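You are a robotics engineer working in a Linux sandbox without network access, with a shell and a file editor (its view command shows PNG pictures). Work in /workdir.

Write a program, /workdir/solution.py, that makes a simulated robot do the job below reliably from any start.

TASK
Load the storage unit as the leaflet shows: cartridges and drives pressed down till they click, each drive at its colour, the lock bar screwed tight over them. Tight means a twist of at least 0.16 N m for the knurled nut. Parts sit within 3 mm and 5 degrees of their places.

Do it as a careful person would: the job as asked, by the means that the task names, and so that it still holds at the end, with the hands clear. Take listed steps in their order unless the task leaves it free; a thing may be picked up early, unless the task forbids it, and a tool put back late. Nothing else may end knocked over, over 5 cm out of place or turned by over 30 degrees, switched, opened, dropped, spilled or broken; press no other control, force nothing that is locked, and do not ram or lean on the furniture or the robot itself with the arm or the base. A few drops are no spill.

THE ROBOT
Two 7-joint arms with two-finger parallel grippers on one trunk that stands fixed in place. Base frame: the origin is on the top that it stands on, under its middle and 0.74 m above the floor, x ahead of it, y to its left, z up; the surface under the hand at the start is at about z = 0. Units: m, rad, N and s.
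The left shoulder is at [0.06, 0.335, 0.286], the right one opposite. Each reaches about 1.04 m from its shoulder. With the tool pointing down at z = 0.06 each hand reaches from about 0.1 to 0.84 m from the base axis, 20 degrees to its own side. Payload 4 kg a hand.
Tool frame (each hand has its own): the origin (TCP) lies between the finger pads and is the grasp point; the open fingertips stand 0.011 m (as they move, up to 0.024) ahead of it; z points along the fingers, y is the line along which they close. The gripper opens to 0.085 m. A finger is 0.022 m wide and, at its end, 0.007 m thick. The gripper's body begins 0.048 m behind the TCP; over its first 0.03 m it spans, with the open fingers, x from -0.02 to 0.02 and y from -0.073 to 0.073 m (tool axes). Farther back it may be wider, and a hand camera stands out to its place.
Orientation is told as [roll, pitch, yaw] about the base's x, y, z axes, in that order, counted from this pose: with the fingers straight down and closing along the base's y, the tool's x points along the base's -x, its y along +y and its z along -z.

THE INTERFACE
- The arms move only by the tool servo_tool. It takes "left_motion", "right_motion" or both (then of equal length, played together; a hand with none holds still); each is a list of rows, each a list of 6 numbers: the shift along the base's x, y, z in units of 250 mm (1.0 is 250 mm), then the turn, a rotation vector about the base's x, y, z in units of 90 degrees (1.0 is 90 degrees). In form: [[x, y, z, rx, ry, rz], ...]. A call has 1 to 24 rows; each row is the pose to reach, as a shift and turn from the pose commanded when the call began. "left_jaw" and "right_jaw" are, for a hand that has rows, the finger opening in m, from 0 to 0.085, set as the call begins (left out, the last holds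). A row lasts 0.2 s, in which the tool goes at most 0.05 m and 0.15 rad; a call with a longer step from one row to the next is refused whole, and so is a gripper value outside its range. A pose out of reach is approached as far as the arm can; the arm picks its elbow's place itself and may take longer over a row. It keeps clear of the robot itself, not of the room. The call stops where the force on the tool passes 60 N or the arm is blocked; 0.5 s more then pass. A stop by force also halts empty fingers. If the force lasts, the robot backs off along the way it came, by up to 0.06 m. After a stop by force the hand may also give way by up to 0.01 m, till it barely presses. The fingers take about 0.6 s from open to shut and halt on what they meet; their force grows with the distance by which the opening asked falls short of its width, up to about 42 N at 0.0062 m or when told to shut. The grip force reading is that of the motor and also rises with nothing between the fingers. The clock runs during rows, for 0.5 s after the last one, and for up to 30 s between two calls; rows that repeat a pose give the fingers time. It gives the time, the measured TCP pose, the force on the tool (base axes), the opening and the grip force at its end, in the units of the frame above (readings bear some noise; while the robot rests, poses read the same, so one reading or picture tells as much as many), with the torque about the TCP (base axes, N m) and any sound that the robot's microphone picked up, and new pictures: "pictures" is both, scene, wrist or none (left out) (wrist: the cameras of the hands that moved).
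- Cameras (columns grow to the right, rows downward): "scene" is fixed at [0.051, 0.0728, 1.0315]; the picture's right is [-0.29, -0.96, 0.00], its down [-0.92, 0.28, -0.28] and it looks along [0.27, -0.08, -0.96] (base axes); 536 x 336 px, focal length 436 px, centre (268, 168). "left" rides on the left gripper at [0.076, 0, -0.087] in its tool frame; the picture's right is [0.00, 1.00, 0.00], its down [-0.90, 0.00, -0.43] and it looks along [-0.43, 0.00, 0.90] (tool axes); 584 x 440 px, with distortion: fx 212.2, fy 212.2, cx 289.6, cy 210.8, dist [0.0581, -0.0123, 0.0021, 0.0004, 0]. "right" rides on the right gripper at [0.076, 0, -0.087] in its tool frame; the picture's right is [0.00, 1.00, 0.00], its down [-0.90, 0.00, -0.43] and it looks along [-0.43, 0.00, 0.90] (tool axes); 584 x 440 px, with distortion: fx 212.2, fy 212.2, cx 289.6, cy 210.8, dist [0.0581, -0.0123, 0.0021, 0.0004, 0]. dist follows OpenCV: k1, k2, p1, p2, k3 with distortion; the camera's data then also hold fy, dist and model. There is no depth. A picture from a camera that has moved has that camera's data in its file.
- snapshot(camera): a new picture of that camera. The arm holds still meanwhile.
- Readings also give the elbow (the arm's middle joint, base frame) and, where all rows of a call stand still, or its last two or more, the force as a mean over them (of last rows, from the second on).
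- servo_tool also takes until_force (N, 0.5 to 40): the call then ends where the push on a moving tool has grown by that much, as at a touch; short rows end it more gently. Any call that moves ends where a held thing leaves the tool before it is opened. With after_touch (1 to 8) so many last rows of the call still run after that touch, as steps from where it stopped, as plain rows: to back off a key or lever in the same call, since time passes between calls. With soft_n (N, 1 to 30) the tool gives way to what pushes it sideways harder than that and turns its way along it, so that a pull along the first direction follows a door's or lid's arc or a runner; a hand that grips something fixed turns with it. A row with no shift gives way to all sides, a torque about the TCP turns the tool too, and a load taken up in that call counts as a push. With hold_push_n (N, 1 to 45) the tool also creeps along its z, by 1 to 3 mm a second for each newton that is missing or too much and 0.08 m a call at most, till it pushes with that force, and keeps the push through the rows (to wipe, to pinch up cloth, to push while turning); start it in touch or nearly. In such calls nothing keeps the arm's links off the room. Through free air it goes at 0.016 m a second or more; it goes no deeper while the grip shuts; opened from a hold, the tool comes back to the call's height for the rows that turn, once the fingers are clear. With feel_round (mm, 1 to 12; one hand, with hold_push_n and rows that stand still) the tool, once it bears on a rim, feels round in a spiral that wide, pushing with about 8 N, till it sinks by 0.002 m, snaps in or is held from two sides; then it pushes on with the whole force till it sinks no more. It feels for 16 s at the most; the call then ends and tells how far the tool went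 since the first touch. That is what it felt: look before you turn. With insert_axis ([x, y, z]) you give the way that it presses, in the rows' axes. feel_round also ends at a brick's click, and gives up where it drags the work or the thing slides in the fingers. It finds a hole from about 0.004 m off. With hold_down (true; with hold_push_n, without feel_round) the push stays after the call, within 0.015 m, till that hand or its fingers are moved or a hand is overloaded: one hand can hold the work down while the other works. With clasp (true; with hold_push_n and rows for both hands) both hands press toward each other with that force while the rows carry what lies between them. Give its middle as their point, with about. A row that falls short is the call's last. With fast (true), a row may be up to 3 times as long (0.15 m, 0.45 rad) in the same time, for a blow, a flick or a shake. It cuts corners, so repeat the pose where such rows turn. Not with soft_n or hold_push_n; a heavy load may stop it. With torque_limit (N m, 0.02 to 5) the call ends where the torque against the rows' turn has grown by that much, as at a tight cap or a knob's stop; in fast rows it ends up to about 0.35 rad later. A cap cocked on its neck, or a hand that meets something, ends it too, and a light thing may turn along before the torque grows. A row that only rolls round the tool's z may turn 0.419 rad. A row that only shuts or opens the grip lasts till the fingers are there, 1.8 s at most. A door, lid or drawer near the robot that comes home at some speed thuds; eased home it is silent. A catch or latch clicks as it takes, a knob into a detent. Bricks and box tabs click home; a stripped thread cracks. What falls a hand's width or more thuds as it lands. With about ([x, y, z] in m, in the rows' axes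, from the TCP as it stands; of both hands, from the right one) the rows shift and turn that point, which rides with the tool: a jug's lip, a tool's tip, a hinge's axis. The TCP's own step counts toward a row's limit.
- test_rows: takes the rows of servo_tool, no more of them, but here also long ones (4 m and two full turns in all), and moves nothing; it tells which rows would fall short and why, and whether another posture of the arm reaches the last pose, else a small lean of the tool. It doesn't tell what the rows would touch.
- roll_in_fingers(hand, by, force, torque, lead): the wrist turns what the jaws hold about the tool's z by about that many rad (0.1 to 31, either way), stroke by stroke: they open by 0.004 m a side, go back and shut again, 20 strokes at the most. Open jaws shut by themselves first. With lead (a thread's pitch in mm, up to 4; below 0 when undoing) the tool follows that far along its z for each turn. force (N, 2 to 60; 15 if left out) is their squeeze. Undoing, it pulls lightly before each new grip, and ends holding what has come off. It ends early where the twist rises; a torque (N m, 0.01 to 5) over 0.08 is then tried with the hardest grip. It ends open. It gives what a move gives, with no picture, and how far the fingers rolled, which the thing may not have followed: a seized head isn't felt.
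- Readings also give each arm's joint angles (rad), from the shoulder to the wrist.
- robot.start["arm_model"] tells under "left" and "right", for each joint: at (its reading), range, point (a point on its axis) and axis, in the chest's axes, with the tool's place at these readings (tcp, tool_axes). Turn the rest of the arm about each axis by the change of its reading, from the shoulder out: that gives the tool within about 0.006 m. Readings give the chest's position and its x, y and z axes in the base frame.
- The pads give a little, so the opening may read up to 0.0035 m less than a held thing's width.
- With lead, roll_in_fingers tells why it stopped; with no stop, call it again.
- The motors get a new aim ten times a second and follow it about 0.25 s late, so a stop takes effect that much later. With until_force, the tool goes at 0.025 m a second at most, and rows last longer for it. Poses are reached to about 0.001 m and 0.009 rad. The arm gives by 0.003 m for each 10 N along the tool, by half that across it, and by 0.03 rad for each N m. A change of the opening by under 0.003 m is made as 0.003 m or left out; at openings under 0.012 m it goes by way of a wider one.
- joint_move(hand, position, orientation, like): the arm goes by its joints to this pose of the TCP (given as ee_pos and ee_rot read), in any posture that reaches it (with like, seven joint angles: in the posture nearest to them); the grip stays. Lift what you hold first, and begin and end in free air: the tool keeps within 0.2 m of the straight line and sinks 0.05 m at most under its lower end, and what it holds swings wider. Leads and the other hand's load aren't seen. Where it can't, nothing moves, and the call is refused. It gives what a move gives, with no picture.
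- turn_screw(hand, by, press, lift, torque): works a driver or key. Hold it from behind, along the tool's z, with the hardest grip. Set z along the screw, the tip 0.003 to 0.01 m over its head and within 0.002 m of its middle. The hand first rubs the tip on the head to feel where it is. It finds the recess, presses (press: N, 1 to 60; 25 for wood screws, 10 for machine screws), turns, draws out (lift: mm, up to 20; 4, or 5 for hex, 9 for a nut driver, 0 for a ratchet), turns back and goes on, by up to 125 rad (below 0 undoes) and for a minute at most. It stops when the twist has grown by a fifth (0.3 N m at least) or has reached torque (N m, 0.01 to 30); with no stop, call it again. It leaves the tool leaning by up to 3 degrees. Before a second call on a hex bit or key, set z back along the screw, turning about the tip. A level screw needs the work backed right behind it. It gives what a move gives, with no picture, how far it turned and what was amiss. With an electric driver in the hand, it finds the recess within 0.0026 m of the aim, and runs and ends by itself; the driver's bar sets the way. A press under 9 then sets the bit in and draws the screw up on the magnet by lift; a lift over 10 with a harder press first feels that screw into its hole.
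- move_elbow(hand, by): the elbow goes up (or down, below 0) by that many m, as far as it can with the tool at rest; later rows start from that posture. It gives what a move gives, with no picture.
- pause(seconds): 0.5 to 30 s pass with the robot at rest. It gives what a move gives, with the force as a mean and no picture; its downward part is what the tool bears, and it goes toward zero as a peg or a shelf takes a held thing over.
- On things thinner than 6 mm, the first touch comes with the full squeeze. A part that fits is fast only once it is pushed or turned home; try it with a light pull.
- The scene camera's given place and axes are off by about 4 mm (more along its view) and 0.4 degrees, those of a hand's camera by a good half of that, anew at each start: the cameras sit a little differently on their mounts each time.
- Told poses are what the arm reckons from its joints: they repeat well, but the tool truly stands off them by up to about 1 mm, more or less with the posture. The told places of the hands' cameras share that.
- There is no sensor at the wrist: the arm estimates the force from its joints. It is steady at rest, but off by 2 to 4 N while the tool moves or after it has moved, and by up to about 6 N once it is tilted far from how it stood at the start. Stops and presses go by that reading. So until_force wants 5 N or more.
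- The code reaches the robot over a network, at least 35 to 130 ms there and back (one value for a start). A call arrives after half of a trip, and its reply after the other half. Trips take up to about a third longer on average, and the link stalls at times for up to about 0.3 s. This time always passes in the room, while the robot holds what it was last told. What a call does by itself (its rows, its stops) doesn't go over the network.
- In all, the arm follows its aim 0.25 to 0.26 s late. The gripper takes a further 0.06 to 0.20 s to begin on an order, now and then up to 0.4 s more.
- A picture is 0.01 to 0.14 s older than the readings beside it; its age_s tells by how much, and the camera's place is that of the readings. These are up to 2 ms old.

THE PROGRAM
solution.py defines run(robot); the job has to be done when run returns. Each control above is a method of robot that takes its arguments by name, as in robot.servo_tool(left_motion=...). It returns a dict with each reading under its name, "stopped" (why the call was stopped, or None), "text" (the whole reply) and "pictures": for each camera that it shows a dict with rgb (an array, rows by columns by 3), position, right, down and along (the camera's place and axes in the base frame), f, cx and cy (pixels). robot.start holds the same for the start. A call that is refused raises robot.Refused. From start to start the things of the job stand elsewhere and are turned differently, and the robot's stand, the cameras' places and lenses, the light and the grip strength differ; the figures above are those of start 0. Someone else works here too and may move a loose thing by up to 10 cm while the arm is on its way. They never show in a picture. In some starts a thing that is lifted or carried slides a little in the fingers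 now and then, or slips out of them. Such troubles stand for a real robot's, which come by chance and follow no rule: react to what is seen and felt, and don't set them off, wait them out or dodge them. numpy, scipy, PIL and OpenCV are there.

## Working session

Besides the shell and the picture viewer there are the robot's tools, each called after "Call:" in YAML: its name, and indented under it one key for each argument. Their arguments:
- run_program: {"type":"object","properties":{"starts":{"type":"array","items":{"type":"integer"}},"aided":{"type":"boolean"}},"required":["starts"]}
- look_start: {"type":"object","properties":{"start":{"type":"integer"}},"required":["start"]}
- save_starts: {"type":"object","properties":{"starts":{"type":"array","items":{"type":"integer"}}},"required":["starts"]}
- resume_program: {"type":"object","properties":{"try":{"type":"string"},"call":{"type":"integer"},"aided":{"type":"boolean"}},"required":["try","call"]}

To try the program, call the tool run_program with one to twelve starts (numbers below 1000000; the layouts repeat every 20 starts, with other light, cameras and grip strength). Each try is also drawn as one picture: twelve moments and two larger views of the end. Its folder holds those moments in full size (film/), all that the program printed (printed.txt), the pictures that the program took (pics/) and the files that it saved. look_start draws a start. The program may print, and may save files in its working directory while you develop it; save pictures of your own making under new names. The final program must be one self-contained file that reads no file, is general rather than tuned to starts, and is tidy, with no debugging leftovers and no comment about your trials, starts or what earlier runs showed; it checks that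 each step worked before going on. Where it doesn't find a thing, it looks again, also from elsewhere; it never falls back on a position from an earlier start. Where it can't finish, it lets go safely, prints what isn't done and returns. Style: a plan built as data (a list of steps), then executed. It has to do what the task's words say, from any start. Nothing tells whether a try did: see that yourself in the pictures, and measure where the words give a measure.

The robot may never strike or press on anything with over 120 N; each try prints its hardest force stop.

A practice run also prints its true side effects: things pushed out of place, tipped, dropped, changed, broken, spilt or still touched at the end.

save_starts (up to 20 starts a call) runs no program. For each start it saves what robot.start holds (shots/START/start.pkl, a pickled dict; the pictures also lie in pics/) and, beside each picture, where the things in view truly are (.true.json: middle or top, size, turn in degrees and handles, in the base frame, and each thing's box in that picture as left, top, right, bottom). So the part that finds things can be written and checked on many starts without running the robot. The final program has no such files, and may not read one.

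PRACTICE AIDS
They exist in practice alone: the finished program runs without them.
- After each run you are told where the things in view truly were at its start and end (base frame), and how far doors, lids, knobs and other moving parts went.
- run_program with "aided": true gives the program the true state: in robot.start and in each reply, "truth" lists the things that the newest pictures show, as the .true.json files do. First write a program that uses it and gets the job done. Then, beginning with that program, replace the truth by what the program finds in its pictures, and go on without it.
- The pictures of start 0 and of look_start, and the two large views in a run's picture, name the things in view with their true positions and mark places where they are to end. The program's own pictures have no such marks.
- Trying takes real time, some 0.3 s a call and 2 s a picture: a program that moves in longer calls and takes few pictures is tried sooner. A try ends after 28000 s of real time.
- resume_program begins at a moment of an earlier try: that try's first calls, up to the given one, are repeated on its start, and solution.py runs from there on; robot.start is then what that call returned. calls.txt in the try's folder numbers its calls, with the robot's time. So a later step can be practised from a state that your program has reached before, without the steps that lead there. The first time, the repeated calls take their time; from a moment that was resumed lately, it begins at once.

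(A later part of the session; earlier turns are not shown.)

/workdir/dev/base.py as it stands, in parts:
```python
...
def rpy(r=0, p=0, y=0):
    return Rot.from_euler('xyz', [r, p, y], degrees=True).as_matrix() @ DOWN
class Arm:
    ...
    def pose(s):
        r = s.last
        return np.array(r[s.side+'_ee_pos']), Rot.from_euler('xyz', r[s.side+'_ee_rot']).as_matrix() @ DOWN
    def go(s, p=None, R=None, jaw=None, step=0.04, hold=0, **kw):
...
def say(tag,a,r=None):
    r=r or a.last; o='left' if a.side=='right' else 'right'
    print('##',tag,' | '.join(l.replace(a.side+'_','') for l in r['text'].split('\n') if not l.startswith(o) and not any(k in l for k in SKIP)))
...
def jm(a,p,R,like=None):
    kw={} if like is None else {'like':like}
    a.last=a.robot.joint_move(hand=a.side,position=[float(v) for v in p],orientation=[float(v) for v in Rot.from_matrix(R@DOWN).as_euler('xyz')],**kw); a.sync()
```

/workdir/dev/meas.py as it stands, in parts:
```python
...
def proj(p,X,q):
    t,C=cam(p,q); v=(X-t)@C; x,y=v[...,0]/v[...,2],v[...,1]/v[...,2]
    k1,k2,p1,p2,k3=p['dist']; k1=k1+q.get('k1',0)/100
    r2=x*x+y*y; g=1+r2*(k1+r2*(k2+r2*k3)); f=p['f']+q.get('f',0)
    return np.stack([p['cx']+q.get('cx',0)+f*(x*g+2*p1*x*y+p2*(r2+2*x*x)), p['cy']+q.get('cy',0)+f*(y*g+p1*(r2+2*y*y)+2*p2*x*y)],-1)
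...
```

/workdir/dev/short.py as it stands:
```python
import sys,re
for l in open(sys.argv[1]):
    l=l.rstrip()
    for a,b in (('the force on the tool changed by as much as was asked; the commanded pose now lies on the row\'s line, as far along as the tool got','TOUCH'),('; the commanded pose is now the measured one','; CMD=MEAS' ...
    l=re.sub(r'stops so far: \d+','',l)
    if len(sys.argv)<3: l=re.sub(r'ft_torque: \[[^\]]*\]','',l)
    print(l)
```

```bash
cd /workdir; cat runs/006_start9/printed.txt | cut -c1-100 | tr '\n' ';'; cat > tmp/c.py <<'EOF'
import sys; sys.path.insert(0,'dev')
from meas import *
P=pickle.load(open('runs/004_start9/P.pkl','rb')); q=pickle.load(open('tmp/q9b.pkl','rb'))
out=[]
for k,p in enumerate(P[:4]):
    tp,R=p['other']
    a,b=np.meshgrid(np.arange(-85,85,0.4),np.arange(-110,40,0.4))
    X=tp+(a[...,None]*(R[:,1] if k<3 else R[:,0])+b[...,None]*R[:,2])/1e3+np.array([0,0.011 if k<3 else 0.02,0])
    m=proj(p,X,q).astype(np.float32)
    im=(255*(cv2.remap(p['rgb'],m[...,0],m[...,1],cv2.INTER_CUBIC)[...,::-1]/255.)**0.55).astype(np.uint8).copy()
    for v in range(-80,81,20): cv2.line(im,(int((v+85)/0.4),0),(int((v+85)/0.4),400),(0,0,255),1); cv2.putText(im,str(v),(int((v+85)/0.4),370),0,0.4,(255,0,0))
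    for v in range(-100,41,20): cv2.line(im,(0,int((v+110)/0.4)),(500,int((v+110)/0.4)),(0,0,255),1); cv2.putText(im,str(v),(0,int((v+110)/0.4)),0,0.4,(255,0,0))
    out.append(im)
cv2.imwrite('tmp/a.png',np.hstack(out))
EOF
python3 tmp/c.py
```

```text
## grip t: 574.0 | ee_pos: [0.3552, -0.0888, 0.1704] | ee_rot: [-0.004, -0.004, -0.353] | wrist_forc;-21.0 -20.7 0.28  [([0.356, -0.089, 0.15], 15.0)];-22.0 -21.6 0.36  ;-23.0 -22.9 0.43  ;-24.0 -23.7 0.36  [([0.356, -0.089, 0.15], 13.0)];-25.0 -24.8 0.47  ;-26.0 -25.8 0.42  ;-27.0 -26.8 0.41  [([0.356, -0.089, 0.15], 10.0)];-28.0 -27.5 0.43  ;-29.0 -28.8 0.42  ;-30.0 -29.6 0.38  [([0.356, -0.089, 0.15], 7.0)];-31.0 -30.6 0.41  ;-32.0 -31.5 0.52  ;-33.0 -32.8 0.44  [([0.356, -0.089, 0.15], 6.0)];-34.0 -33.4 0.55  ;-35.0 -33.5 0.38  ;-36.0 -33.9 0.52  [([0.356, -0.089, 0.15], 5.0)];-39.0 -34.0 0.45  ;-42.0 -34.5 0.4  ;-45.0 -35.2 0.04  [([0.357, -0.092, 0.15], 2.0)];-48.0 -35.8 0.1  ;-51.0 -35.8 0.14  ;-54.0 -36.7 0.02  [([0.357, -0.097, 0.151], -3.0)];-57.0 -37.2 -0.1  ;-60.0 -37.2 0.05  ;-63.0 -37.8 -0.11  [([0.356, -0.1, 0.151], -7.0)];-66.0 -38.4 -0.09  ;-69.0 -38.9 -0.05  ;-72.0 -39.4 -0.02  [([0.356, -0.105, 0.152], -13.0)];-75.0 -39.9 0.02  ;-78.0 -40.2 -0.04  ;-81.0 -41.0 -0.11  [([0.356, -0.109, 0.152], -17.0)];-84.0 -41.3 -0.18  ;-87.0 -42.4 -0.21  ;-90.0 -42.7 -0.42  [([0.355, -0.114, 0.153], -21.0)];-93.0 -43.1 -0.26  ;-96.0 -43.2 -0.14  ;-99.0 -43.6 -0.15  [([0.354, -0.117, 0.153], -23.0)];-102.0 -44.0 0.01  ;-105.0 -44.5 -0.09  ;-108.0 -44.8 -0.04  [([0.352, -0.119, 0.154], -23.0)];-111.0 -45.1 0.14  ;-114.0 -45.4 0.14  ;-117.0 -46.1 0.18  [([0.349, -0.122, 0.155], -23.0)];-120.0 -46.2 0.09  ;-123.0 -46.7 0.07  ;-126.0 -47.2 0.04  [([0.347, -0.125, 0.156], -24.0)];-129.0 -47.6 0.24  ;-132.0 -48.0 0.35  ;-135.0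 -48.4 0.3  [([0.345, -0.127, 0.157], -24.0)];-138.0 -48.9 0.41  ;-141.0 -49.3 0.41  ;-144.0 -50.3 0.37  [([0.343, -0.13, 0.157], -27.0)];-147.0 -50.6 0.52  ;-150.0 -50.7 0.47  ;-153.0 -51.3 0.39  [([0.341, -0.133, 0.158], -28.0)];-156.0 -51.5 0.78  ;-159.0 -51.7 0.72  ;-162.0 -52.3 0.75  [([0.338, -0.135, 0.158], -27.0)];-165.0 -52.9 0.65  ;-168.0 -53.4 0.52  ;-166.5 -52.1 0.49 ;-165.0 -50.9 0.52 ;-163.5 -49.6 0.45 ;-162.0 -47.9 0.48 ;-160.5 -46.6 0.35 ;-159.0 -45.1 0.35 ;-157.5 -43.7 0.2 ;-156.0 -42.3 0.16 ;[([0.336, -0.127, 0.154], -23.0)];
```

View /workdir/tmp/a.png

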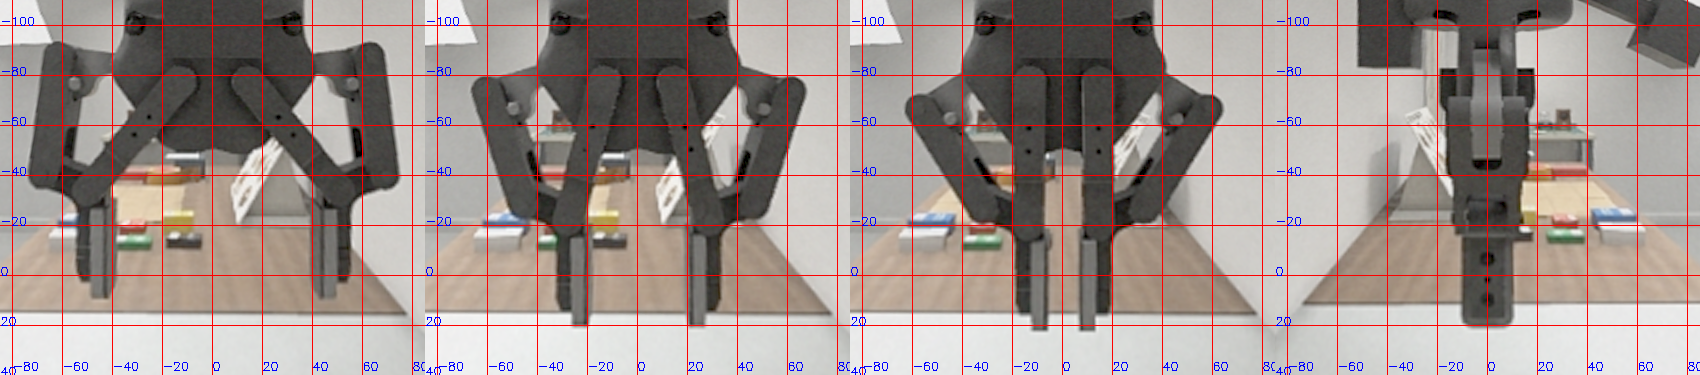

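```bash
cd /workdir; cat dev/base.py > solution.py; cat >> solution.py <<'EOF'
def run(robot):
    L, R = Arm(robot,'left'), Arm(robot,'right')
    def nut():
        t=robot.snapshot(camera='right').get('truth') 
        t=t['things'] if isinstance(t,dict) else t
        return [n['yaw'] for n in t if 'nut' in n['name'] and n['centre'][2]>0.1]+[n['yaw'] for n in t if 'case' in n['name']]
    R.go([0.3557,-0.0895,0.3]); jm(R,[0.3557,-0.0895,0.3],rpy(),[0.096, 0.606, -1.047, 1.531, 0.534, 1.318, 1.941]); print(R.last['right_joint angles'])
    R.go([0.3557,-0.0895,0.2]); yaw=0; out=[]
    for d in [-2]*8+[2]*8:
        yaw+=d; r=R.go(R=rpy(0,0,yaw),hold=1); out.append(r['right_ft_torque'][2])
    print('free',out)
    R.go([0.3557,-0.0895,0.1704],hold=1); R.go(jaw=0.0); say('grip',R); print(nut())
    for i in range(30):
        yaw-=1.0 if i<4 else 3 if i<12 else 8
        r=R.go(R=rpy(0,0,yaw),hold=1)
        print(yaw, round(np.degrees(r['right_ee_rot'][2]),1), r['right_ft_torque'][2], r.get('heard',''), nut() if i%2==1 else '')
        if r.get('heard') or 'short' in r['text']: print(r['text']); break
    for i in range(4):
        yaw+=2
        r=R.go(R=rpy(0,0,yaw),hold=1)
        print(yaw, round(np.degrees(r['right_ee_rot'][2]),1), r['right_ft_torque'][2], r.get('heard',''))
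    R.go(jaw=0.04); R.go(R.p+[0,0,0.05]); print(nut())
EOF
```

```text
(no output)
```

Call:
resume_program:
  try: "005_start9"
  call: 344
  aided: true

```text
start 9: the program ran to its end; ended at 650 s after 74 calls; force stops 0; side effects: none; picture: runs/007_start9/film.png
truly, at the start (base frame, m): lock bar middle [0.28, -0.25, 0.02], turned -90.0 degrees; green drive caddy middle [0.355, 0.186, 0.064], turned -90.0 degrees; red drive caddy middle [0.355, 0.29, 0.064], turned -90.0 degrees; blue drive caddy middle [0.355, 0.134, 0.064], turned -90.0 degrees; yellow drive caddy middle [0.355, 0.238, 0.064], turned -90.0 degrees; fan cartridge middle [0.39, -0.21, 0.058], turned -90.0 degrees; power cartridge middle [0.39, -0.3, 0.058], turned -90.0 degrees; knurled nut middle [0.212, 0.207, 0.013], turned -174.0 degrees; knurled nut middle [0.244, -0.074, 0.013], turned 36.0 degrees; storage case middle [0.355, -0.03, 0.078], turned -90.0 degrees; storage unit leaflet middle [0.63, -0.03, 0.133], turned -90.0 degrees; beige job board middle [0.355, -0.03, 0.008], turned -90.0 degrees
truly, at the end (base frame, m): lock bar middle [0.355, -0.03, 0.138], turned -90.0 degrees; green drive caddy middle [0.356, 0.007, 0.074], turned -90.0 degrees; red drive caddy middle [0.356, -0.017, 0.074], turned -90.0 degrees; blue drive caddy middle [0.356, -0.041, 0.074], turned -90.0 degrees; yellow drive caddy middle [0.356, -0.065, 0.074], turned -90.0 degrees; fan cartridge middle [0.355, 0.063, 0.068], turned -90.0 degrees; power cartridge middle [0.356, -0.121, 0.068], turned -90.0 degrees; knurled nut middle [0.212, 0.208, 0.013], turned -174.0 degrees; knurled nut middle [0.356, -0.089, 0.15], turned -10.0 degrees; storage case middle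 [0.356, -0.029, 0.078], turned -90.0 degrees; beige job board middle [0.355, -0.029, 0.008], turned -90.0 degrees; storage unit leaflet middle [0.63, -0.03, 0.133], turned -90.0 degrees
[-0.115, 0.374, -1.105, 1.644, 0.346, 1.339, 2.098]
free [0.12, 0.15, 0.17, -0.03, 0.05, 0.1, 0.14, 0.07, 0.02, -0.01, 0.02, 0.19, 0.12, 0.08, 0.0, -0.11]
## grip t: 604.7 | ee_pos: [0.3553, -0.0895, 0.1715] | ee_rot: [0.005, 0.007, -0.005] | wrist_force: [-0.8, 0.8, 1.6] | mean force: [-0.46, 0.09, 1.79] | ft_torque: [0.2, -0.09, 0.04] | finger_gap: 0.0229 | grip_force: 36.2 | stops so far: 1
[16.0, -90.0]
-1.0 -0.9 0.06  
-2.0 -2.1 0.04  [16.0, -90.0]
-3.0 -3.2 0.08  
-4.0 -3.8 0.05  [16.0, -90.0]
-7.0 -6.7 0.33  
-10.0 -9.5 0.32  [13.0, -90.0]
-13.0 -12.6 0.25  
-16.0 -15.6 0.22  [8.0, -90.0]
-19.0 -18.3 0.31  
-22.0 -21.5 0.35  [3.0, -90.0]
-25.0 -24.5 0.36  
-28.0 -27.2 0.47  [-3.0, -90.0]
-36.0 -35.2 0.45  
-44.0 -43.5 0.26  [-10.0, -90.0]
-52.0 -51.4 0.31  
-60.0 -59.9 0.11  [-10.0, -90.0]
-68.0 -67.8 0.01  
-76.0 -75.9 0.1  [-10.0, -90.0]
-84.0 -83.3 0.61  
-92.0 -91.5 0.44  [-11.0, -90.0]
-100.0 -99.4 0.45  
-108.0 -107.7 0.16  [-11.0, -90.0]
-116.0 -116.1 0.04  
-124.0 -123.8 -0.07  [-11.0, -90.0]
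-132.0 -131.3 0.07  
-140.0 -139.5 0.3  [-12.0, -90.0]
-148.0 -147.9 0.27  
-156.0 -155.9 0.2  [-12.0, -90.0]
-164.0 -164.1 -0.16  
-172.0 -171.4 0.18  [-12.0, -90.0]
-170.0 -170.3 -0.15 
-168.0 -168.6 -0.15 
-166.0 -166.8 -0.46 
-164.0 -164.6 -0.41 
[-10.0, -90.0]
```

```bash
cd /workdir
cat dev/base.py > solution.py; cat >> solution.py <<'EOF'
def run(robot):
    L, R = Arm(robot,'left'), Arm(robot,'right')
    t=robot.start['truth']; t=t['things'] if isinstance(t,dict) else t
    cx,cy,_=[n for n in t if 'case' in n['name']][0]['centre']
    def take(a,name,p,yaw):
        r=a.go(p,rpy(0,0,yaw),hold=1)
        if r['stopped'] or 'short' in r['text']: say(name,a)
        s=robot.snapshot(camera=a.side); pic=s['pictures'][a.side]
        pic.update(side=a.side,gap=r[a.side+'_finger_gap'],tool=a.pose(),name=name,truth=s['truth'],q=r[a.side+'_joint angles']); P.append(pic)
    L.go([0.36,0.40,0.34])
    take(R,'A',[cx+0.05,cy-0.03,0.31],0)
    take(R,'D',[cx-0.04,cy,0.19],0)
    take(R,'B',[cx,cy-0.10,0.19],-90)
    take(R,'E',[cx+0.06,cy-0.30,0.22],-90)
    take(R,'C',[cx-0.06,cy,0.26],-179)
    R.go([0.36,-0.42,0.34],rpy(0,0,-90))
    take(L,'A',[cx+0.03,cy+0.16,0.30],0)
    take(L,'B',[cx,cy+0.10,0.19],90)
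    take(L,'C',[cx-0.05,cy+0.06,0.22],179)
    take(L,'F',[0.2,cy+0.12,0.25],90)
    pickle.dump(P,open('P.pkl','wb'))
EOF
```

```text
(no output)
```

Call:
run_program:
  starts: [20,21,22,23,25,26,28,32,33,34,35,36]
  aided: true

```text
start 20: the program ran to its end; ended at 30 s after 20 calls; force stops 0; side effects: none; picture: runs/008_start20/film.png
truly, at the start (base frame, m): lock bar middle [0.28, -0.25, 0.02], turned -90.0 degrees; green drive caddy middle [0.355, 0.186, 0.064], turned -90.0 degrees; red drive caddy middle [0.355, 0.29, 0.064], turned -90.0 degrees; blue drive caddy middle [0.355, 0.134, 0.064], turned -90.0 degrees; yellow drive caddy middle [0.355, 0.238, 0.064], turned -90.0 degrees; fan cartridge middle [0.45, -0.128, 0.019], turned -77.0 degrees; power cartridge middle [0.458, -0.287, 0.022], turned -54.0 degrees; knurled nut middle [0.214, 0.111, 0.013], turned -146.0 degrees; knurled nut middle [0.156, 0.144, 0.007], turned 46.0 degrees; storage case middle [0.355, -0.03, 0.078], turned -90.0 degrees; storage unit leaflet middle [0.63, -0.03, 0.133], turned -90.0 degrees; beige job board middle [0.355, -0.03, 0.008], turned -90.0 degrees
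truly, at the end (base frame, m): lock bar middle [0.28, -0.25, 0.02], turned -90.0 degrees; green drive caddy middle [0.355, 0.186, 0.064], turned -90.0 degrees; red drive caddy middle [0.355, 0.29, 0.064], turned -90.0 degrees; blue drive caddy middle [0.355, 0.134, 0.064], turned -90.0 degrees; yellow drive caddy middle [0.355, 0.238, 0.064], turned -90.0 degrees; fan cartridge middle [0.45, -0.128, 0.019], turned -77.0 degrees; power cartridge middle [0.458, -0.287, 0.022], turned -54.0 degrees; knurled nut middle [0.214, 0.111, 0.013], turned -146.0 degrees; knurled nut middle [0.156, 0.144, 0.007], turned 46.0 degrees; storage case middle [0.355, -0.03, 0.078], turned -90.0 degrees; beige job board middle [0.355, -0.03, 0.008], turned -90.0 degrees
## C t: 26.5 | ee_pos: [0.3128, 0.0347, 0.2168] | ee_rot: [0.006, 0.004, 2.934] | wrist_force: [-1.9, 0.7, -1.0] | ft_torque: [-0.03, -0.32, 0.08] | finger_gap: 0.0852 | grip_force: 0.0 | left hand out of reach, approached as far as the arm can: row 11 (row 11: joint 1 at its end (1 is at the shoulder); short by 0.004 m and 0.052 rad)

start 21: the program ran to its end; ended at 30 s after 20 calls; force stops 0; side effects: none; picture: runs/008_start21/film.png
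truly, at the start (base frame, m): lock bar middle [0.28, -0.25, 0.02], turned -90.0 degrees; green drive caddy middle [0.355, 0.186, 0.064], turned -90.0 degrees; red drive caddy middle [0.355, 0.29, 0.064], turned -90.0 degrees; blue drive caddy middle [0.355, 0.134, 0.064], turned -90.0 degrees; yellow drive caddy middle [0.355, 0.238, 0.064], turned -90.0 degrees; fan cartridge middle [0.452, -0.141, 0.019], turned -85.0 degrees; power cartridge middle [0.458, -0.324, 0.022], turned -81.0 degrees; knurled nut middle [0.269, 0.276, 0.013], turned -107.0 degrees; knurled nut middle [0.227, 0.083, 0.013], turned -36.0 degrees; storage case middle [0.355, -0.03, 0.078], turned -90.0 degrees; storage unit leaflet middle [0.63, -0.03, 0.133], turned -90.0 degrees; beige job board middle [0.355, -0.03, 0.008], turned -90.0 degrees
truly, at the end (base frame, m): lock bar middle [0.28, -0.25, 0.02], turned -90.0 degrees; green drive caddy middle [0.355, 0.186, 0.064], turned -90.0 degrees; red drive caddy middle [0.355, 0.29, 0.064], turned -90.0 degrees; blue drive caddy middle [0.355, 0.134, 0.064], turned -90.0 degrees; yellow drive caddy middle [0.355, 0.238, 0.064], turned -90.0 degrees; fan cartridge middle [0.452, -0.141, 0.019], turned -85.0 degrees; power cartridge middle [0.458, -0.324, 0.022], turned -81.0 degrees; knurled nut middle [0.269, 0.276, 0.013], turned -107.0 degrees; knurled nut middle [0.227, 0.083, 0.013], turned -36.0 degrees; storage case middle [0.355, -0.03, 0.078], turned -90.0 degrees; beige job board middle [0.355, -0.03, 0.008], turned -90.0 degrees
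## C t: 26.8 | ee_pos: [0.313, 0.0345, 0.2173] | ee_rot: [0.003, 0.004, 2.935] | wrist_force: [-0.4, 2.2, -0.3] | ft_torque: [-0.26, -0.04, 0.14] | finger_gap: 0.0853 | grip_force: 0.0 | left hand out of reach, approached as far as the arm can: row 11 (row 11: joint 1 at its end (1 is at the shoulder); short by 0.004 m and 0.052 rad)

start 22: the program ran to its end; ended at 30 s after 20 calls; force stops 0; side effects: none; picture: runs/008_start22/film.png
truly, at the start (base frame, m): lock bar middle [0.28, -0.25, 0.02], turned -90.0 degrees; green drive caddy middle [0.355, 0.186, 0.064], turned -90.0 degrees; red drive caddy middle [0.355, 0.29, 0.064], turned -90.0 degrees; blue drive caddy middle [0.355, 0.134, 0.064], turned -90.0 degrees; yellow drive caddy middle [0.355, 0.238, 0.064], turned -90.0 degrees; fan cartridge middle [0.466, -0.153, 0.019], turned 33.0 degrees; power cartridge middle [0.46, -0.308, 0.022], turned -79.0 degrees; knurled nut middle [0.233, -0.112, 0.013], turned -166.0 degrees; knurled nut middle [0.225, 0.03, 0.013], turned -109.0 degrees; storage case middle [0.355, -0.03, 0.078], turned -90.0 degrees; beige job board middle [0.355, -0.03, 0.008], turned -90.0 degrees; storage unit leaflet middle [0.63, -0.03, 0.133], turned -90.0 degrees
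truly, at the end (base frame, m): lock bar middle [0.28, -0.25, 0.02], turned -90.0 degrees; green drive caddy middle [0.355, 0.186, 0.064], turned -90.0 degrees; red drive caddy middle [0.355, 0.29, 0.064], turned -90.0 degrees; blue drive caddy middle [0.355, 0.134, 0.064], turned -90.0 degrees; yellow drive caddy middle [0.355, 0.238, 0.064], turned -90.0 degrees; fan cartridge middle [0.466, -0.153, 0.019], turned 33.0 degrees; power cartridge middle [0.46, -0.308, 0.022], turned -79.0 degrees; knurled nut middle [0.233, -0.112, 0.013], turned -166.0 degrees; knurled nut middle [0.225, 0.03, 0.013], turned -109.0 degrees; storage case middle [0.355, -0.03, 0.078], turned -90.0 degrees; beige job board middle [0.355, -0.03, 0.008], turned -90.0 degrees

start 23: the program ran to its end; ended at 30 s after 20 calls; force stops 0; side effects: none; picture: runs/008_start23/film.png
truly, at the start (base frame, m): lock bar middle [0.28, -0.2, 0.02], turned -90.0 degrees; green drive caddy middle [0.355, 0.236, 0.064], turned -90.0 degrees; red drive caddy middle [0.355, 0.34, 0.064], turned -90.0 degrees; blue drive caddy middle [0.355, 0.184, 0.064], turned -90.0 degrees; yellow drive caddy middle [0.355, 0.288, 0.064], turned -90.0 degrees; fan cartridge middle [0.39, -0.16, 0.058], turned -90.0 degrees; power cartridge middle [0.334, -0.271, 0.058], turned 24.0 degrees; knurled nut middle [0.287, 0.169, 0.013], turned 155.0 degrees; knurled nut middle [0.284, 0.328, 0.013], turned -171.0 degrees; storage case middle [0.355, 0.02, 0.078], turned -90.0 degrees; beige job board middle [0.355, 0.02, 0.008], turned -90.0 degrees; storage unit leaflet middle [0.63, 0.02, 0.133], turned -90.0 degrees
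truly, at the end (base frame, m): lock bar middle [0.28, -0.2, 0.02], turned -90.0 degrees; green drive caddy middle [0.355, 0.236, 0.064], turned -90.0 degrees; red drive caddy middle [0.355, 0.34, 0.064], turned -90.0 degrees; blue drive caddy middle [0.355, 0.184, 0.064], turned -90.0 degrees; yellow drive caddy middle [0.355, 0.288, 0.064], turned -90.0 degrees; fan cartridge middle [0.39, -0.16, 0.058], turned -90.0 degrees; power cartridge middle [0.334, -0.271, 0.058], turned 24.0 degrees; knurled nut middle [0.287, 0.169, 0.013], turned 155.0 degrees; knurled nut middle [0.284, 0.328, 0.013], turned -171.0 degrees; storage case middle [0.355, 0.02, 0.078], turned -90.0 degrees; beige job board middle [0.355, 0.02, 0.008], turned -90.0 degrees

start 25: the program ran to its end; ended at 34 s after 20 calls; force stops 0; side effects: none; picture: runs/008_start25/film.png
truly, at the start (base frame, m): lock bar middle [0.23, -0.3, 0.02], turned -90.0 degrees; green drive caddy middle [0.305, 0.136, 0.064], turned -90.0 degrees; red drive caddy middle [0.305, 0.24, 0.064], turned -90.0 degrees; blue drive caddy middle [0.305, 0.084, 0.064], turned -90.0 degrees; yellow drive caddy middle [0.305, 0.188, 0.064], turned -90.0 degrees; fan cartridge middle [0.398, -0.183, 0.019], turned -78.0 degrees; power cartridge middle [0.411, -0.326, 0.022], turned 78.0 degrees; knurled nut middle [0.135, 0.093, 0.009], turned 116.0 degrees; knurled nut middle [0.182, -0.142, 0.013], turned 178.0 degrees; storage unit leaflet middle [0.58, -0.08, 0.133], turned -90.0 degrees; storage case middle [0.305, -0.08, 0.078], turned -90.0 degrees; beige job board middle [0.305, -0.08, 0.008], turned -90.0 degrees
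truly, at the end (base frame, m): lock bar middle [0.23, -0.3, 0.02], turned -90.0 degrees; green drive caddy middle [0.305, 0.136, 0.064], turned -90.0 degrees; red drive caddy middle [0.305, 0.24, 0.064], turned -90.0 degrees; blue drive caddy middle [0.305, 0.084, 0.064], turned -90.0 degrees; yellow drive caddy middle [0.305, 0.188, 0.064], turned -90.0 degrees; fan cartridge middle [0.398, -0.183, 0.019], turned -78.0 degrees; power cartridge middle [0.411, -0.326, 0.022], turned 78.0 degrees; knurled nut middle [0.135, 0.093, 0.009], turned 116.0 degrees; knurled nut middle [0.182, -0.142, 0.013], turned 178.0 degrees; storage case middle [0.305, -0.08, 0.078], turned -90.0 degrees; beige job board middle [0.305, -0.08, 0.008], turned -90.0 degrees; storage unit leaflet middle [0.58, -0.08, 0.133], turned -90.0 degrees

start 26: the program ran to its end; ended at 33 s after 20 calls; force stops 0; side effects: none; picture: runs/008_start26/film.png
truly, at the start (base frame, m): lock bar middle [0.23, -0.35, 0.02], turned -90.0 degrees; green drive caddy middle [0.305, 0.086, 0.064], turned -90.0 degrees; red drive caddy middle [0.305, 0.19, 0.064], turned -90.0 degrees; blue drive caddy middle [0.305, 0.034, 0.064], turned -90.0 degrees; yellow drive caddy middle [0.305, 0.138, 0.064], turned -90.0 degrees; fan cartridge middle [0.407, -0.254, 0.019], turned 113.0 degrees; power cartridge middle [0.373, -0.456, 0.022], turned 13.0 degrees; knurled nut middle [0.233, 0.083, 0.013], turned -130.0 degrees; knurled nut middle [0.137, 0.078, 0.01], turned 125.0 degrees; storage unit leaflet middle [0.58, -0.13, 0.133], turned -90.0 degrees; storage case middle [0.305, -0.13, 0.078], turned -90.0 degrees; beige job board middle [0.305, -0.13, 0.008], turned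 -90.0 degrees
truly, at the end (base frame, m): lock bar middle [0.23, -0.35, 0.02], turned -90.0 degrees; green drive caddy middle [0.305, 0.086, 0.064], turned -90.0 degrees; red drive caddy middle [0.305, 0.19, 0.064], turned -90.0 degrees; blue drive caddy middle [0.305, 0.034, 0.064], turned -90.0 degrees; yellow drive caddy middle [0.305, 0.138, 0.064], turned -90.0 degrees; fan cartridge middle [0.407, -0.254, 0.019], turned 113.0 degrees; power cartridge middle [0.373, -0.456, 0.022], turned 13.0 degrees; knurled nut middle [0.233, 0.083, 0.013], turned -130.0 degrees; knurled nut middle [0.137, 0.078, 0.01], turned 125.0 degrees; storage case middle [0.305, -0.13, 0.078], turned -90.0 degrees; beige job board middle [0.305, -0.13, 0.008], turned -90.0 degrees; storage unit leaflet middle [0.58, -0.13, 0.133], turned -90.0 degrees

start 28: the program ran to its end; ended at 33 s after 20 calls; force stops 0; side effects: none; picture: runs/008_start28/film.png
truly, at the start (base frame, m): lock bar middle [0.23, -0.35, 0.02], turned -90.0 degrees; green drive caddy middle [0.305, 0.086, 0.064], turned -90.0 degrees; red drive caddy middle [0.305, 0.19, 0.064], turned -90.0 degrees; blue drive caddy middle [0.305, 0.034, 0.064], turned -90.0 degrees; yellow drive caddy middle [0.305, 0.138, 0.064], turned -90.0 degrees; fan cartridge middle [0.399, -0.245, 0.02], turned 49.0 degrees; power cartridge middle [0.394, -0.45, 0.022], turned -141.0 degrees; knurled nut middle [0.189, 0.203, 0.013], turned -95.0 degrees; knurled nut middle [0.172, -0.047, 0.013], turned 106.0 degrees; storage unit leaflet middle [0.58, -0.13, 0.133], turned -90.0 degrees; storage case middle [0.305, -0.13, 0.078], turned -90.0 degrees; beige job board middle [0.305, -0.13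, 0.008], turned -90.0 degrees
truly, at the end (base frame, m): lock bar middle [0.23, -0.35, 0.02], turned -90.0 degrees; green drive caddy middle [0.305, 0.086, 0.064], turned -90.0 degrees; red drive caddy middle [0.305, 0.19, 0.064], turned -90.0 degrees; blue drive caddy middle [0.305, 0.034, 0.064], turned -90.0 degrees; yellow drive caddy middle [0.305, 0.138, 0.064], turned -90.0 degrees; fan cartridge middle [0.399, -0.245, 0.02], turned 49.0 degrees; power cartridge middle [0.394, -0.45, 0.022], turned -141.0 degrees; knurled nut middle [0.189, 0.203, 0.013], turned -95.0 degrees; knurled nut middle [0.172, -0.047, 0.013], turned 106.0 degrees; storage case middle [0.305, -0.13, 0.078], turned -90.0 degrees; beige job board middle [0.305, -0.13, 0.008], turned -90.0 degrees; storage unit leaflet middle [0.58, -0.13, 0.133], turned -90.0 degrees

start 32: the program ran to its end; ended at 29 s after 20 calls; force stops 0; side effects: none; picture: runs/008_start32/film.png
truly, at the start (base frame, m): lock bar middle [0.23, -0.2, 0.02], turned -90.0 degrees; green drive caddy middle [0.305, 0.236, 0.064], turned -90.0 degrees; red drive caddy middle [0.305, 0.34, 0.064], turned -90.0 degrees; blue drive caddy middle [0.305, 0.184, 0.064], turned -90.0 degrees; yellow drive caddy middle [0.305, 0.288, 0.064], turned -90.0 degrees; fan cartridge middle [0.418, -0.15, 0.019], turned 92.0 degrees; power cartridge middle [0.331, -0.309, 0.022], turned 15.0 degrees; knurled nut middle [0.151, 0.096, 0.013], turned 138.0 degrees; knurled nut middle [0.14, 0.272, 0.011], turned -123.0 degrees; storage case middle [0.305, 0.02, 0.078], turned -90.0 degrees; storage unit leaflet middle [0.58, 0.02, 0.133], turned -90.0 degrees; beige job board middle [0.305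, 0.02, 0.008], turned -90.0 degrees
truly, at the end (base frame, m): lock bar middle [0.23, -0.2, 0.02], turned -90.0 degrees; green drive caddy middle [0.305, 0.236, 0.064], turned -90.0 degrees; red drive caddy middle [0.305, 0.34, 0.064], turned -90.0 degrees; blue drive caddy middle [0.305, 0.184, 0.064], turned -90.0 degrees; yellow drive caddy middle [0.305, 0.288, 0.064], turned -90.0 degrees; fan cartridge middle [0.418, -0.15, 0.019], turned 92.0 degrees; power cartridge middle [0.331, -0.309, 0.022], turned 15.0 degrees; knurled nut middle [0.151, 0.096, 0.013], turned 138.0 degrees; knurled nut middle [0.14, 0.272, 0.011], turned -123.0 degrees; storage case middle [0.305, 0.02, 0.078], turned -90.0 degrees; beige job board middle [0.305, 0.02, 0.008], turned -90.0 degrees; storage unit leaflet middle [0.58, 0.02, 0.133], turned -90.0 degrees

start 33: the program ran to its end; ended at 29 s after 20 calls; force stops 0; side effects: none; picture: runs/008_start33/film.png
truly, at the start (base frame, m): lock bar middle [0.28, -0.25, 0.02], turned -90.0 degrees; green drive caddy middle [0.355, 0.186, 0.064], turned -90.0 degrees; red drive caddy middle [0.355, 0.29, 0.064], turned -90.0 degrees; blue drive caddy middle [0.355, 0.134, 0.064], turned -90.0 degrees; yellow drive caddy middle [0.355, 0.238, 0.064], turned -90.0 degrees; fan cartridge middle [0.455, -0.1, 0.019], turned 69.0 degrees; power cartridge middle [0.39, -0.3, 0.058], turned -90.0 degrees; knurled nut middle [0.261, 0.133, 0.013], turned -142.0 degrees; knurled nut middle [0.121, 0.111, 0.007], turned -14.0 degrees; storage case middle [0.355, -0.03, 0.078], turned -90.0 degrees; storage unit leaflet middle [0.63, -0.03, 0.133], turned -90.0 degrees; beige job board middle [0.355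, -0.03, 0.008], turned -90.0 degrees
truly, at the end (base frame, m): lock bar middle [0.28, -0.25, 0.02], turned -90.0 degrees; green drive caddy middle [0.355, 0.186, 0.064], turned -90.0 degrees; red drive caddy middle [0.355, 0.29, 0.064], turned -90.0 degrees; blue drive caddy middle [0.355, 0.134, 0.064], turned -90.0 degrees; yellow drive caddy middle [0.355, 0.238, 0.064], turned -90.0 degrees; fan cartridge middle [0.455, -0.1, 0.019], turned 69.0 degrees; power cartridge middle [0.39, -0.3, 0.058], turned -90.0 degrees; knurled nut middle [0.261, 0.133, 0.013], turned -142.0 degrees; knurled nut middle [0.121, 0.111, 0.007], turned -14.0 degrees; storage case middle [0.355, -0.03, 0.078], turned -90.0 degrees; beige job board middle [0.355, -0.03, 0.008], turned -90.0 degrees

start 34: the program ran to its end; ended at 32 s after 20 calls; force stops 0; side effects: none; picture: runs/008_start34/film.png
truly, at the start (base frame, m): lock bar middle [0.28, -0.3, 0.02], turned -90.0 degrees; green drive caddy middle [0.355, 0.136, 0.064], turned -90.0 degrees; red drive caddy middle [0.355, 0.24, 0.064], turned -90.0 degrees; blue drive caddy middle [0.355, 0.084, 0.064], turned -90.0 degrees; yellow drive caddy middle [0.355, 0.188, 0.064], turned -90.0 degrees; fan cartridge middle [0.357, -0.225, 0.058], turned 88.0 degrees; power cartridge middle [0.455, -0.328, 0.022], turned -134.0 degrees; knurled nut middle [0.122, -0.089, 0.007], turned 110.0 degrees; knurled nut middle [0.18, 0.055, 0.007], turned -45.0 degrees; storage unit leaflet middle [0.63, -0.08, 0.133], turned -90.0 degrees; storage case middle [0.355, -0.08, 0.078], turned -90.0 degrees; beige job board middle [0.355, -0.08, 0.008], turned -90.0 degrees
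truly, at the end (base frame, m): lock bar middle [0.28, -0.3, 0.02], turned -90.0 degrees; green drive caddy middle [0.355, 0.136, 0.064], turned -90.0 degrees; red drive caddy middle [0.355, 0.24, 0.064], turned -90.0 degrees; blue drive caddy middle [0.355, 0.084, 0.064], turned -90.0 degrees; yellow drive caddy middle [0.355, 0.188, 0.064], turned -90.0 degrees; fan cartridge middle [0.357, -0.225, 0.058], turned 88.0 degrees; power cartridge middle [0.455, -0.328, 0.022], turned -134.0 degrees; knurled nut middle [0.122, -0.089, 0.007], turned 110.0 degrees; knurled nut middle [0.18, 0.055, 0.007], turned -45.0 degrees; storage case middle [0.355, -0.08, 0.078], turned -90.0 degrees; beige job board middle [0.355, -0.08, 0.008], turned -90.0 degrees

start 35: the program ran to its end; ended at 31 s after 20 calls; force stops 0; side effects: none; picture: runs/008_start35/film.png
truly, at the start (base frame, m): lock bar middle [0.28, -0.35, 0.02], turned -90.0 degrees; green drive caddy middle [0.355, 0.086, 0.064], turned -90.0 degrees; red drive caddy middle [0.355, 0.19, 0.064], turned -90.0 degrees; blue drive caddy middle [0.355, 0.034, 0.064], turned -90.0 degrees; yellow drive caddy middle [0.355, 0.138, 0.064], turned -90.0 degrees; fan cartridge middle [0.446, -0.334, 0.058], turned 142.0 degrees; power cartridge middle [0.399, -0.458, 0.022], turned 6.0 degrees; knurled nut middle [0.19, -0.048, 0.011], turned 91.0 degrees; knurled nut middle [0.238, -0.273, 0.013], turned 163.0 degrees; storage unit leaflet middle [0.63, -0.13, 0.133], turned -90.0 degrees; storage case middle [0.355, -0.13, 0.078], turned -90.0 degrees; beige job board middle [0.355, -0.13, 0.008], turned -90.0 degrees
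truly, at the end (base frame, m): lock bar middle [0.28, -0.35, 0.02], turned -90.0 degrees; green drive caddy middle [0.355, 0.086, 0.064], turned -90.0 degrees; red drive caddy middle [0.355, 0.19, 0.064], turned -90.0 degrees; blue drive caddy middle [0.355, 0.034, 0.064], turned -90.0 degrees; yellow drive caddy middle [0.355, 0.138, 0.064], turned -90.0 degrees; fan cartridge middle [0.446, -0.334, 0.058], turned 142.0 degrees; power cartridge middle [0.399, -0.458, 0.022], turned 6.0 degrees; knurled nut middle [0.19, -0.048, 0.011], turned 91.0 degrees; knurled nut middle [0.238, -0.273, 0.013], turned 163.0 degrees; storage case middle [0.355, -0.13, 0.078], turned -90.0 degrees; beige job board middle [0.355, -0.13, 0.008], turned -90.0 degrees
## B t: 11.1 | ee_pos: [0.3408, -0.2004, 0.1898] | ee_rot: [0.002, 0.0, -1.058] | wrist_force: [-1.5, 0.4, -2.2] | ft_torque: [0.04, -0.06, 0.13] | finger_gap: 0.085 | grip_force: 0.1 | right hand out of reach, approached as far as the arm can: row 10 (row 10: joint 6, 7 at its end (1 is at the shoulder); short by 0.008 m and 0.157 rad)
## C t: 14.9 | ee_pos: [0.3692, -0.3269, 0.2288] | ee_rot: [0.005, -0.002, -1.44] | wrist_force: [-0.1, -0.3, -0.8] | ft_torque: [0.12, 0.04, 0.06] | finger_gap: 0.085 | grip_force: 0.0 | right hand out of reach, approached as far as the arm can: row 4 (row 4: joint 6, 7 at its end (1 is at the shoulder); short by 0.028 m and 0.14 rad)

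start 36: the program ran to its end; ended at 35 s after 20 calls; force stops 0; side effects: none; picture: runs/008_start36/film.png
truly, at the start (base frame, m): lock bar middle [0.23, -0.3, 0.02], turned -90.0 degrees; green drive caddy middle [0.305, 0.136, 0.064], turned -90.0 degrees; red drive caddy middle [0.305, 0.24, 0.064], turned -90.0 degrees; blue drive caddy middle [0.305, 0.084, 0.064], turned -90.0 degrees; yellow drive caddy middle [0.305, 0.188, 0.064], turned -90.0 degrees; fan cartridge middle [0.404, -0.197, 0.02], turned 53.0 degrees; power cartridge middle [0.34, -0.35, 0.058], turned -90.0 degrees; knurled nut middle [0.183, -0.007, 0.013], turned -97.0 degrees; knurled nut middle [0.154, 0.095, 0.013], turned -175.0 degrees; storage unit leaflet middle [0.582, -0.116, 0.133], turned -89.0 degrees; storage case middle [0.305, -0.08, 0.078], turned -90.0 degrees; beige job board middle [0.305, -0.08, 0.008], turned -90.0 degrees
truly, at the end (base frame, m): lock bar middle [0.23, -0.3, 0.02], turned -90.0 degrees; green drive caddy middle [0.305, 0.136, 0.064], turned -90.0 degrees; red drive caddy middle [0.305, 0.24, 0.064], turned -90.0 degrees; blue drive caddy middle [0.305, 0.084, 0.064], turned -90.0 degrees; yellow drive caddy middle [0.305, 0.188, 0.064], turned -90.0 degrees; fan cartridge middle [0.404, -0.197, 0.02], turned 53.0 degrees; power cartridge middle [0.34, -0.35, 0.058], turned -90.0 degrees; knurled nut middle [0.183, -0.007, 0.013], turned -97.0 degrees; knurled nut middle [0.154, 0.095, 0.013], turned -175.0 degrees; storage case middle [0.305, -0.08, 0.078], turned -90.0 degrees; beige job board middle [0.305, -0.08, 0.008], turned -90.0 degrees; storage unit leaflet middle [0.582, -0.116, 0.133], turned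 -89.0 degrees
```

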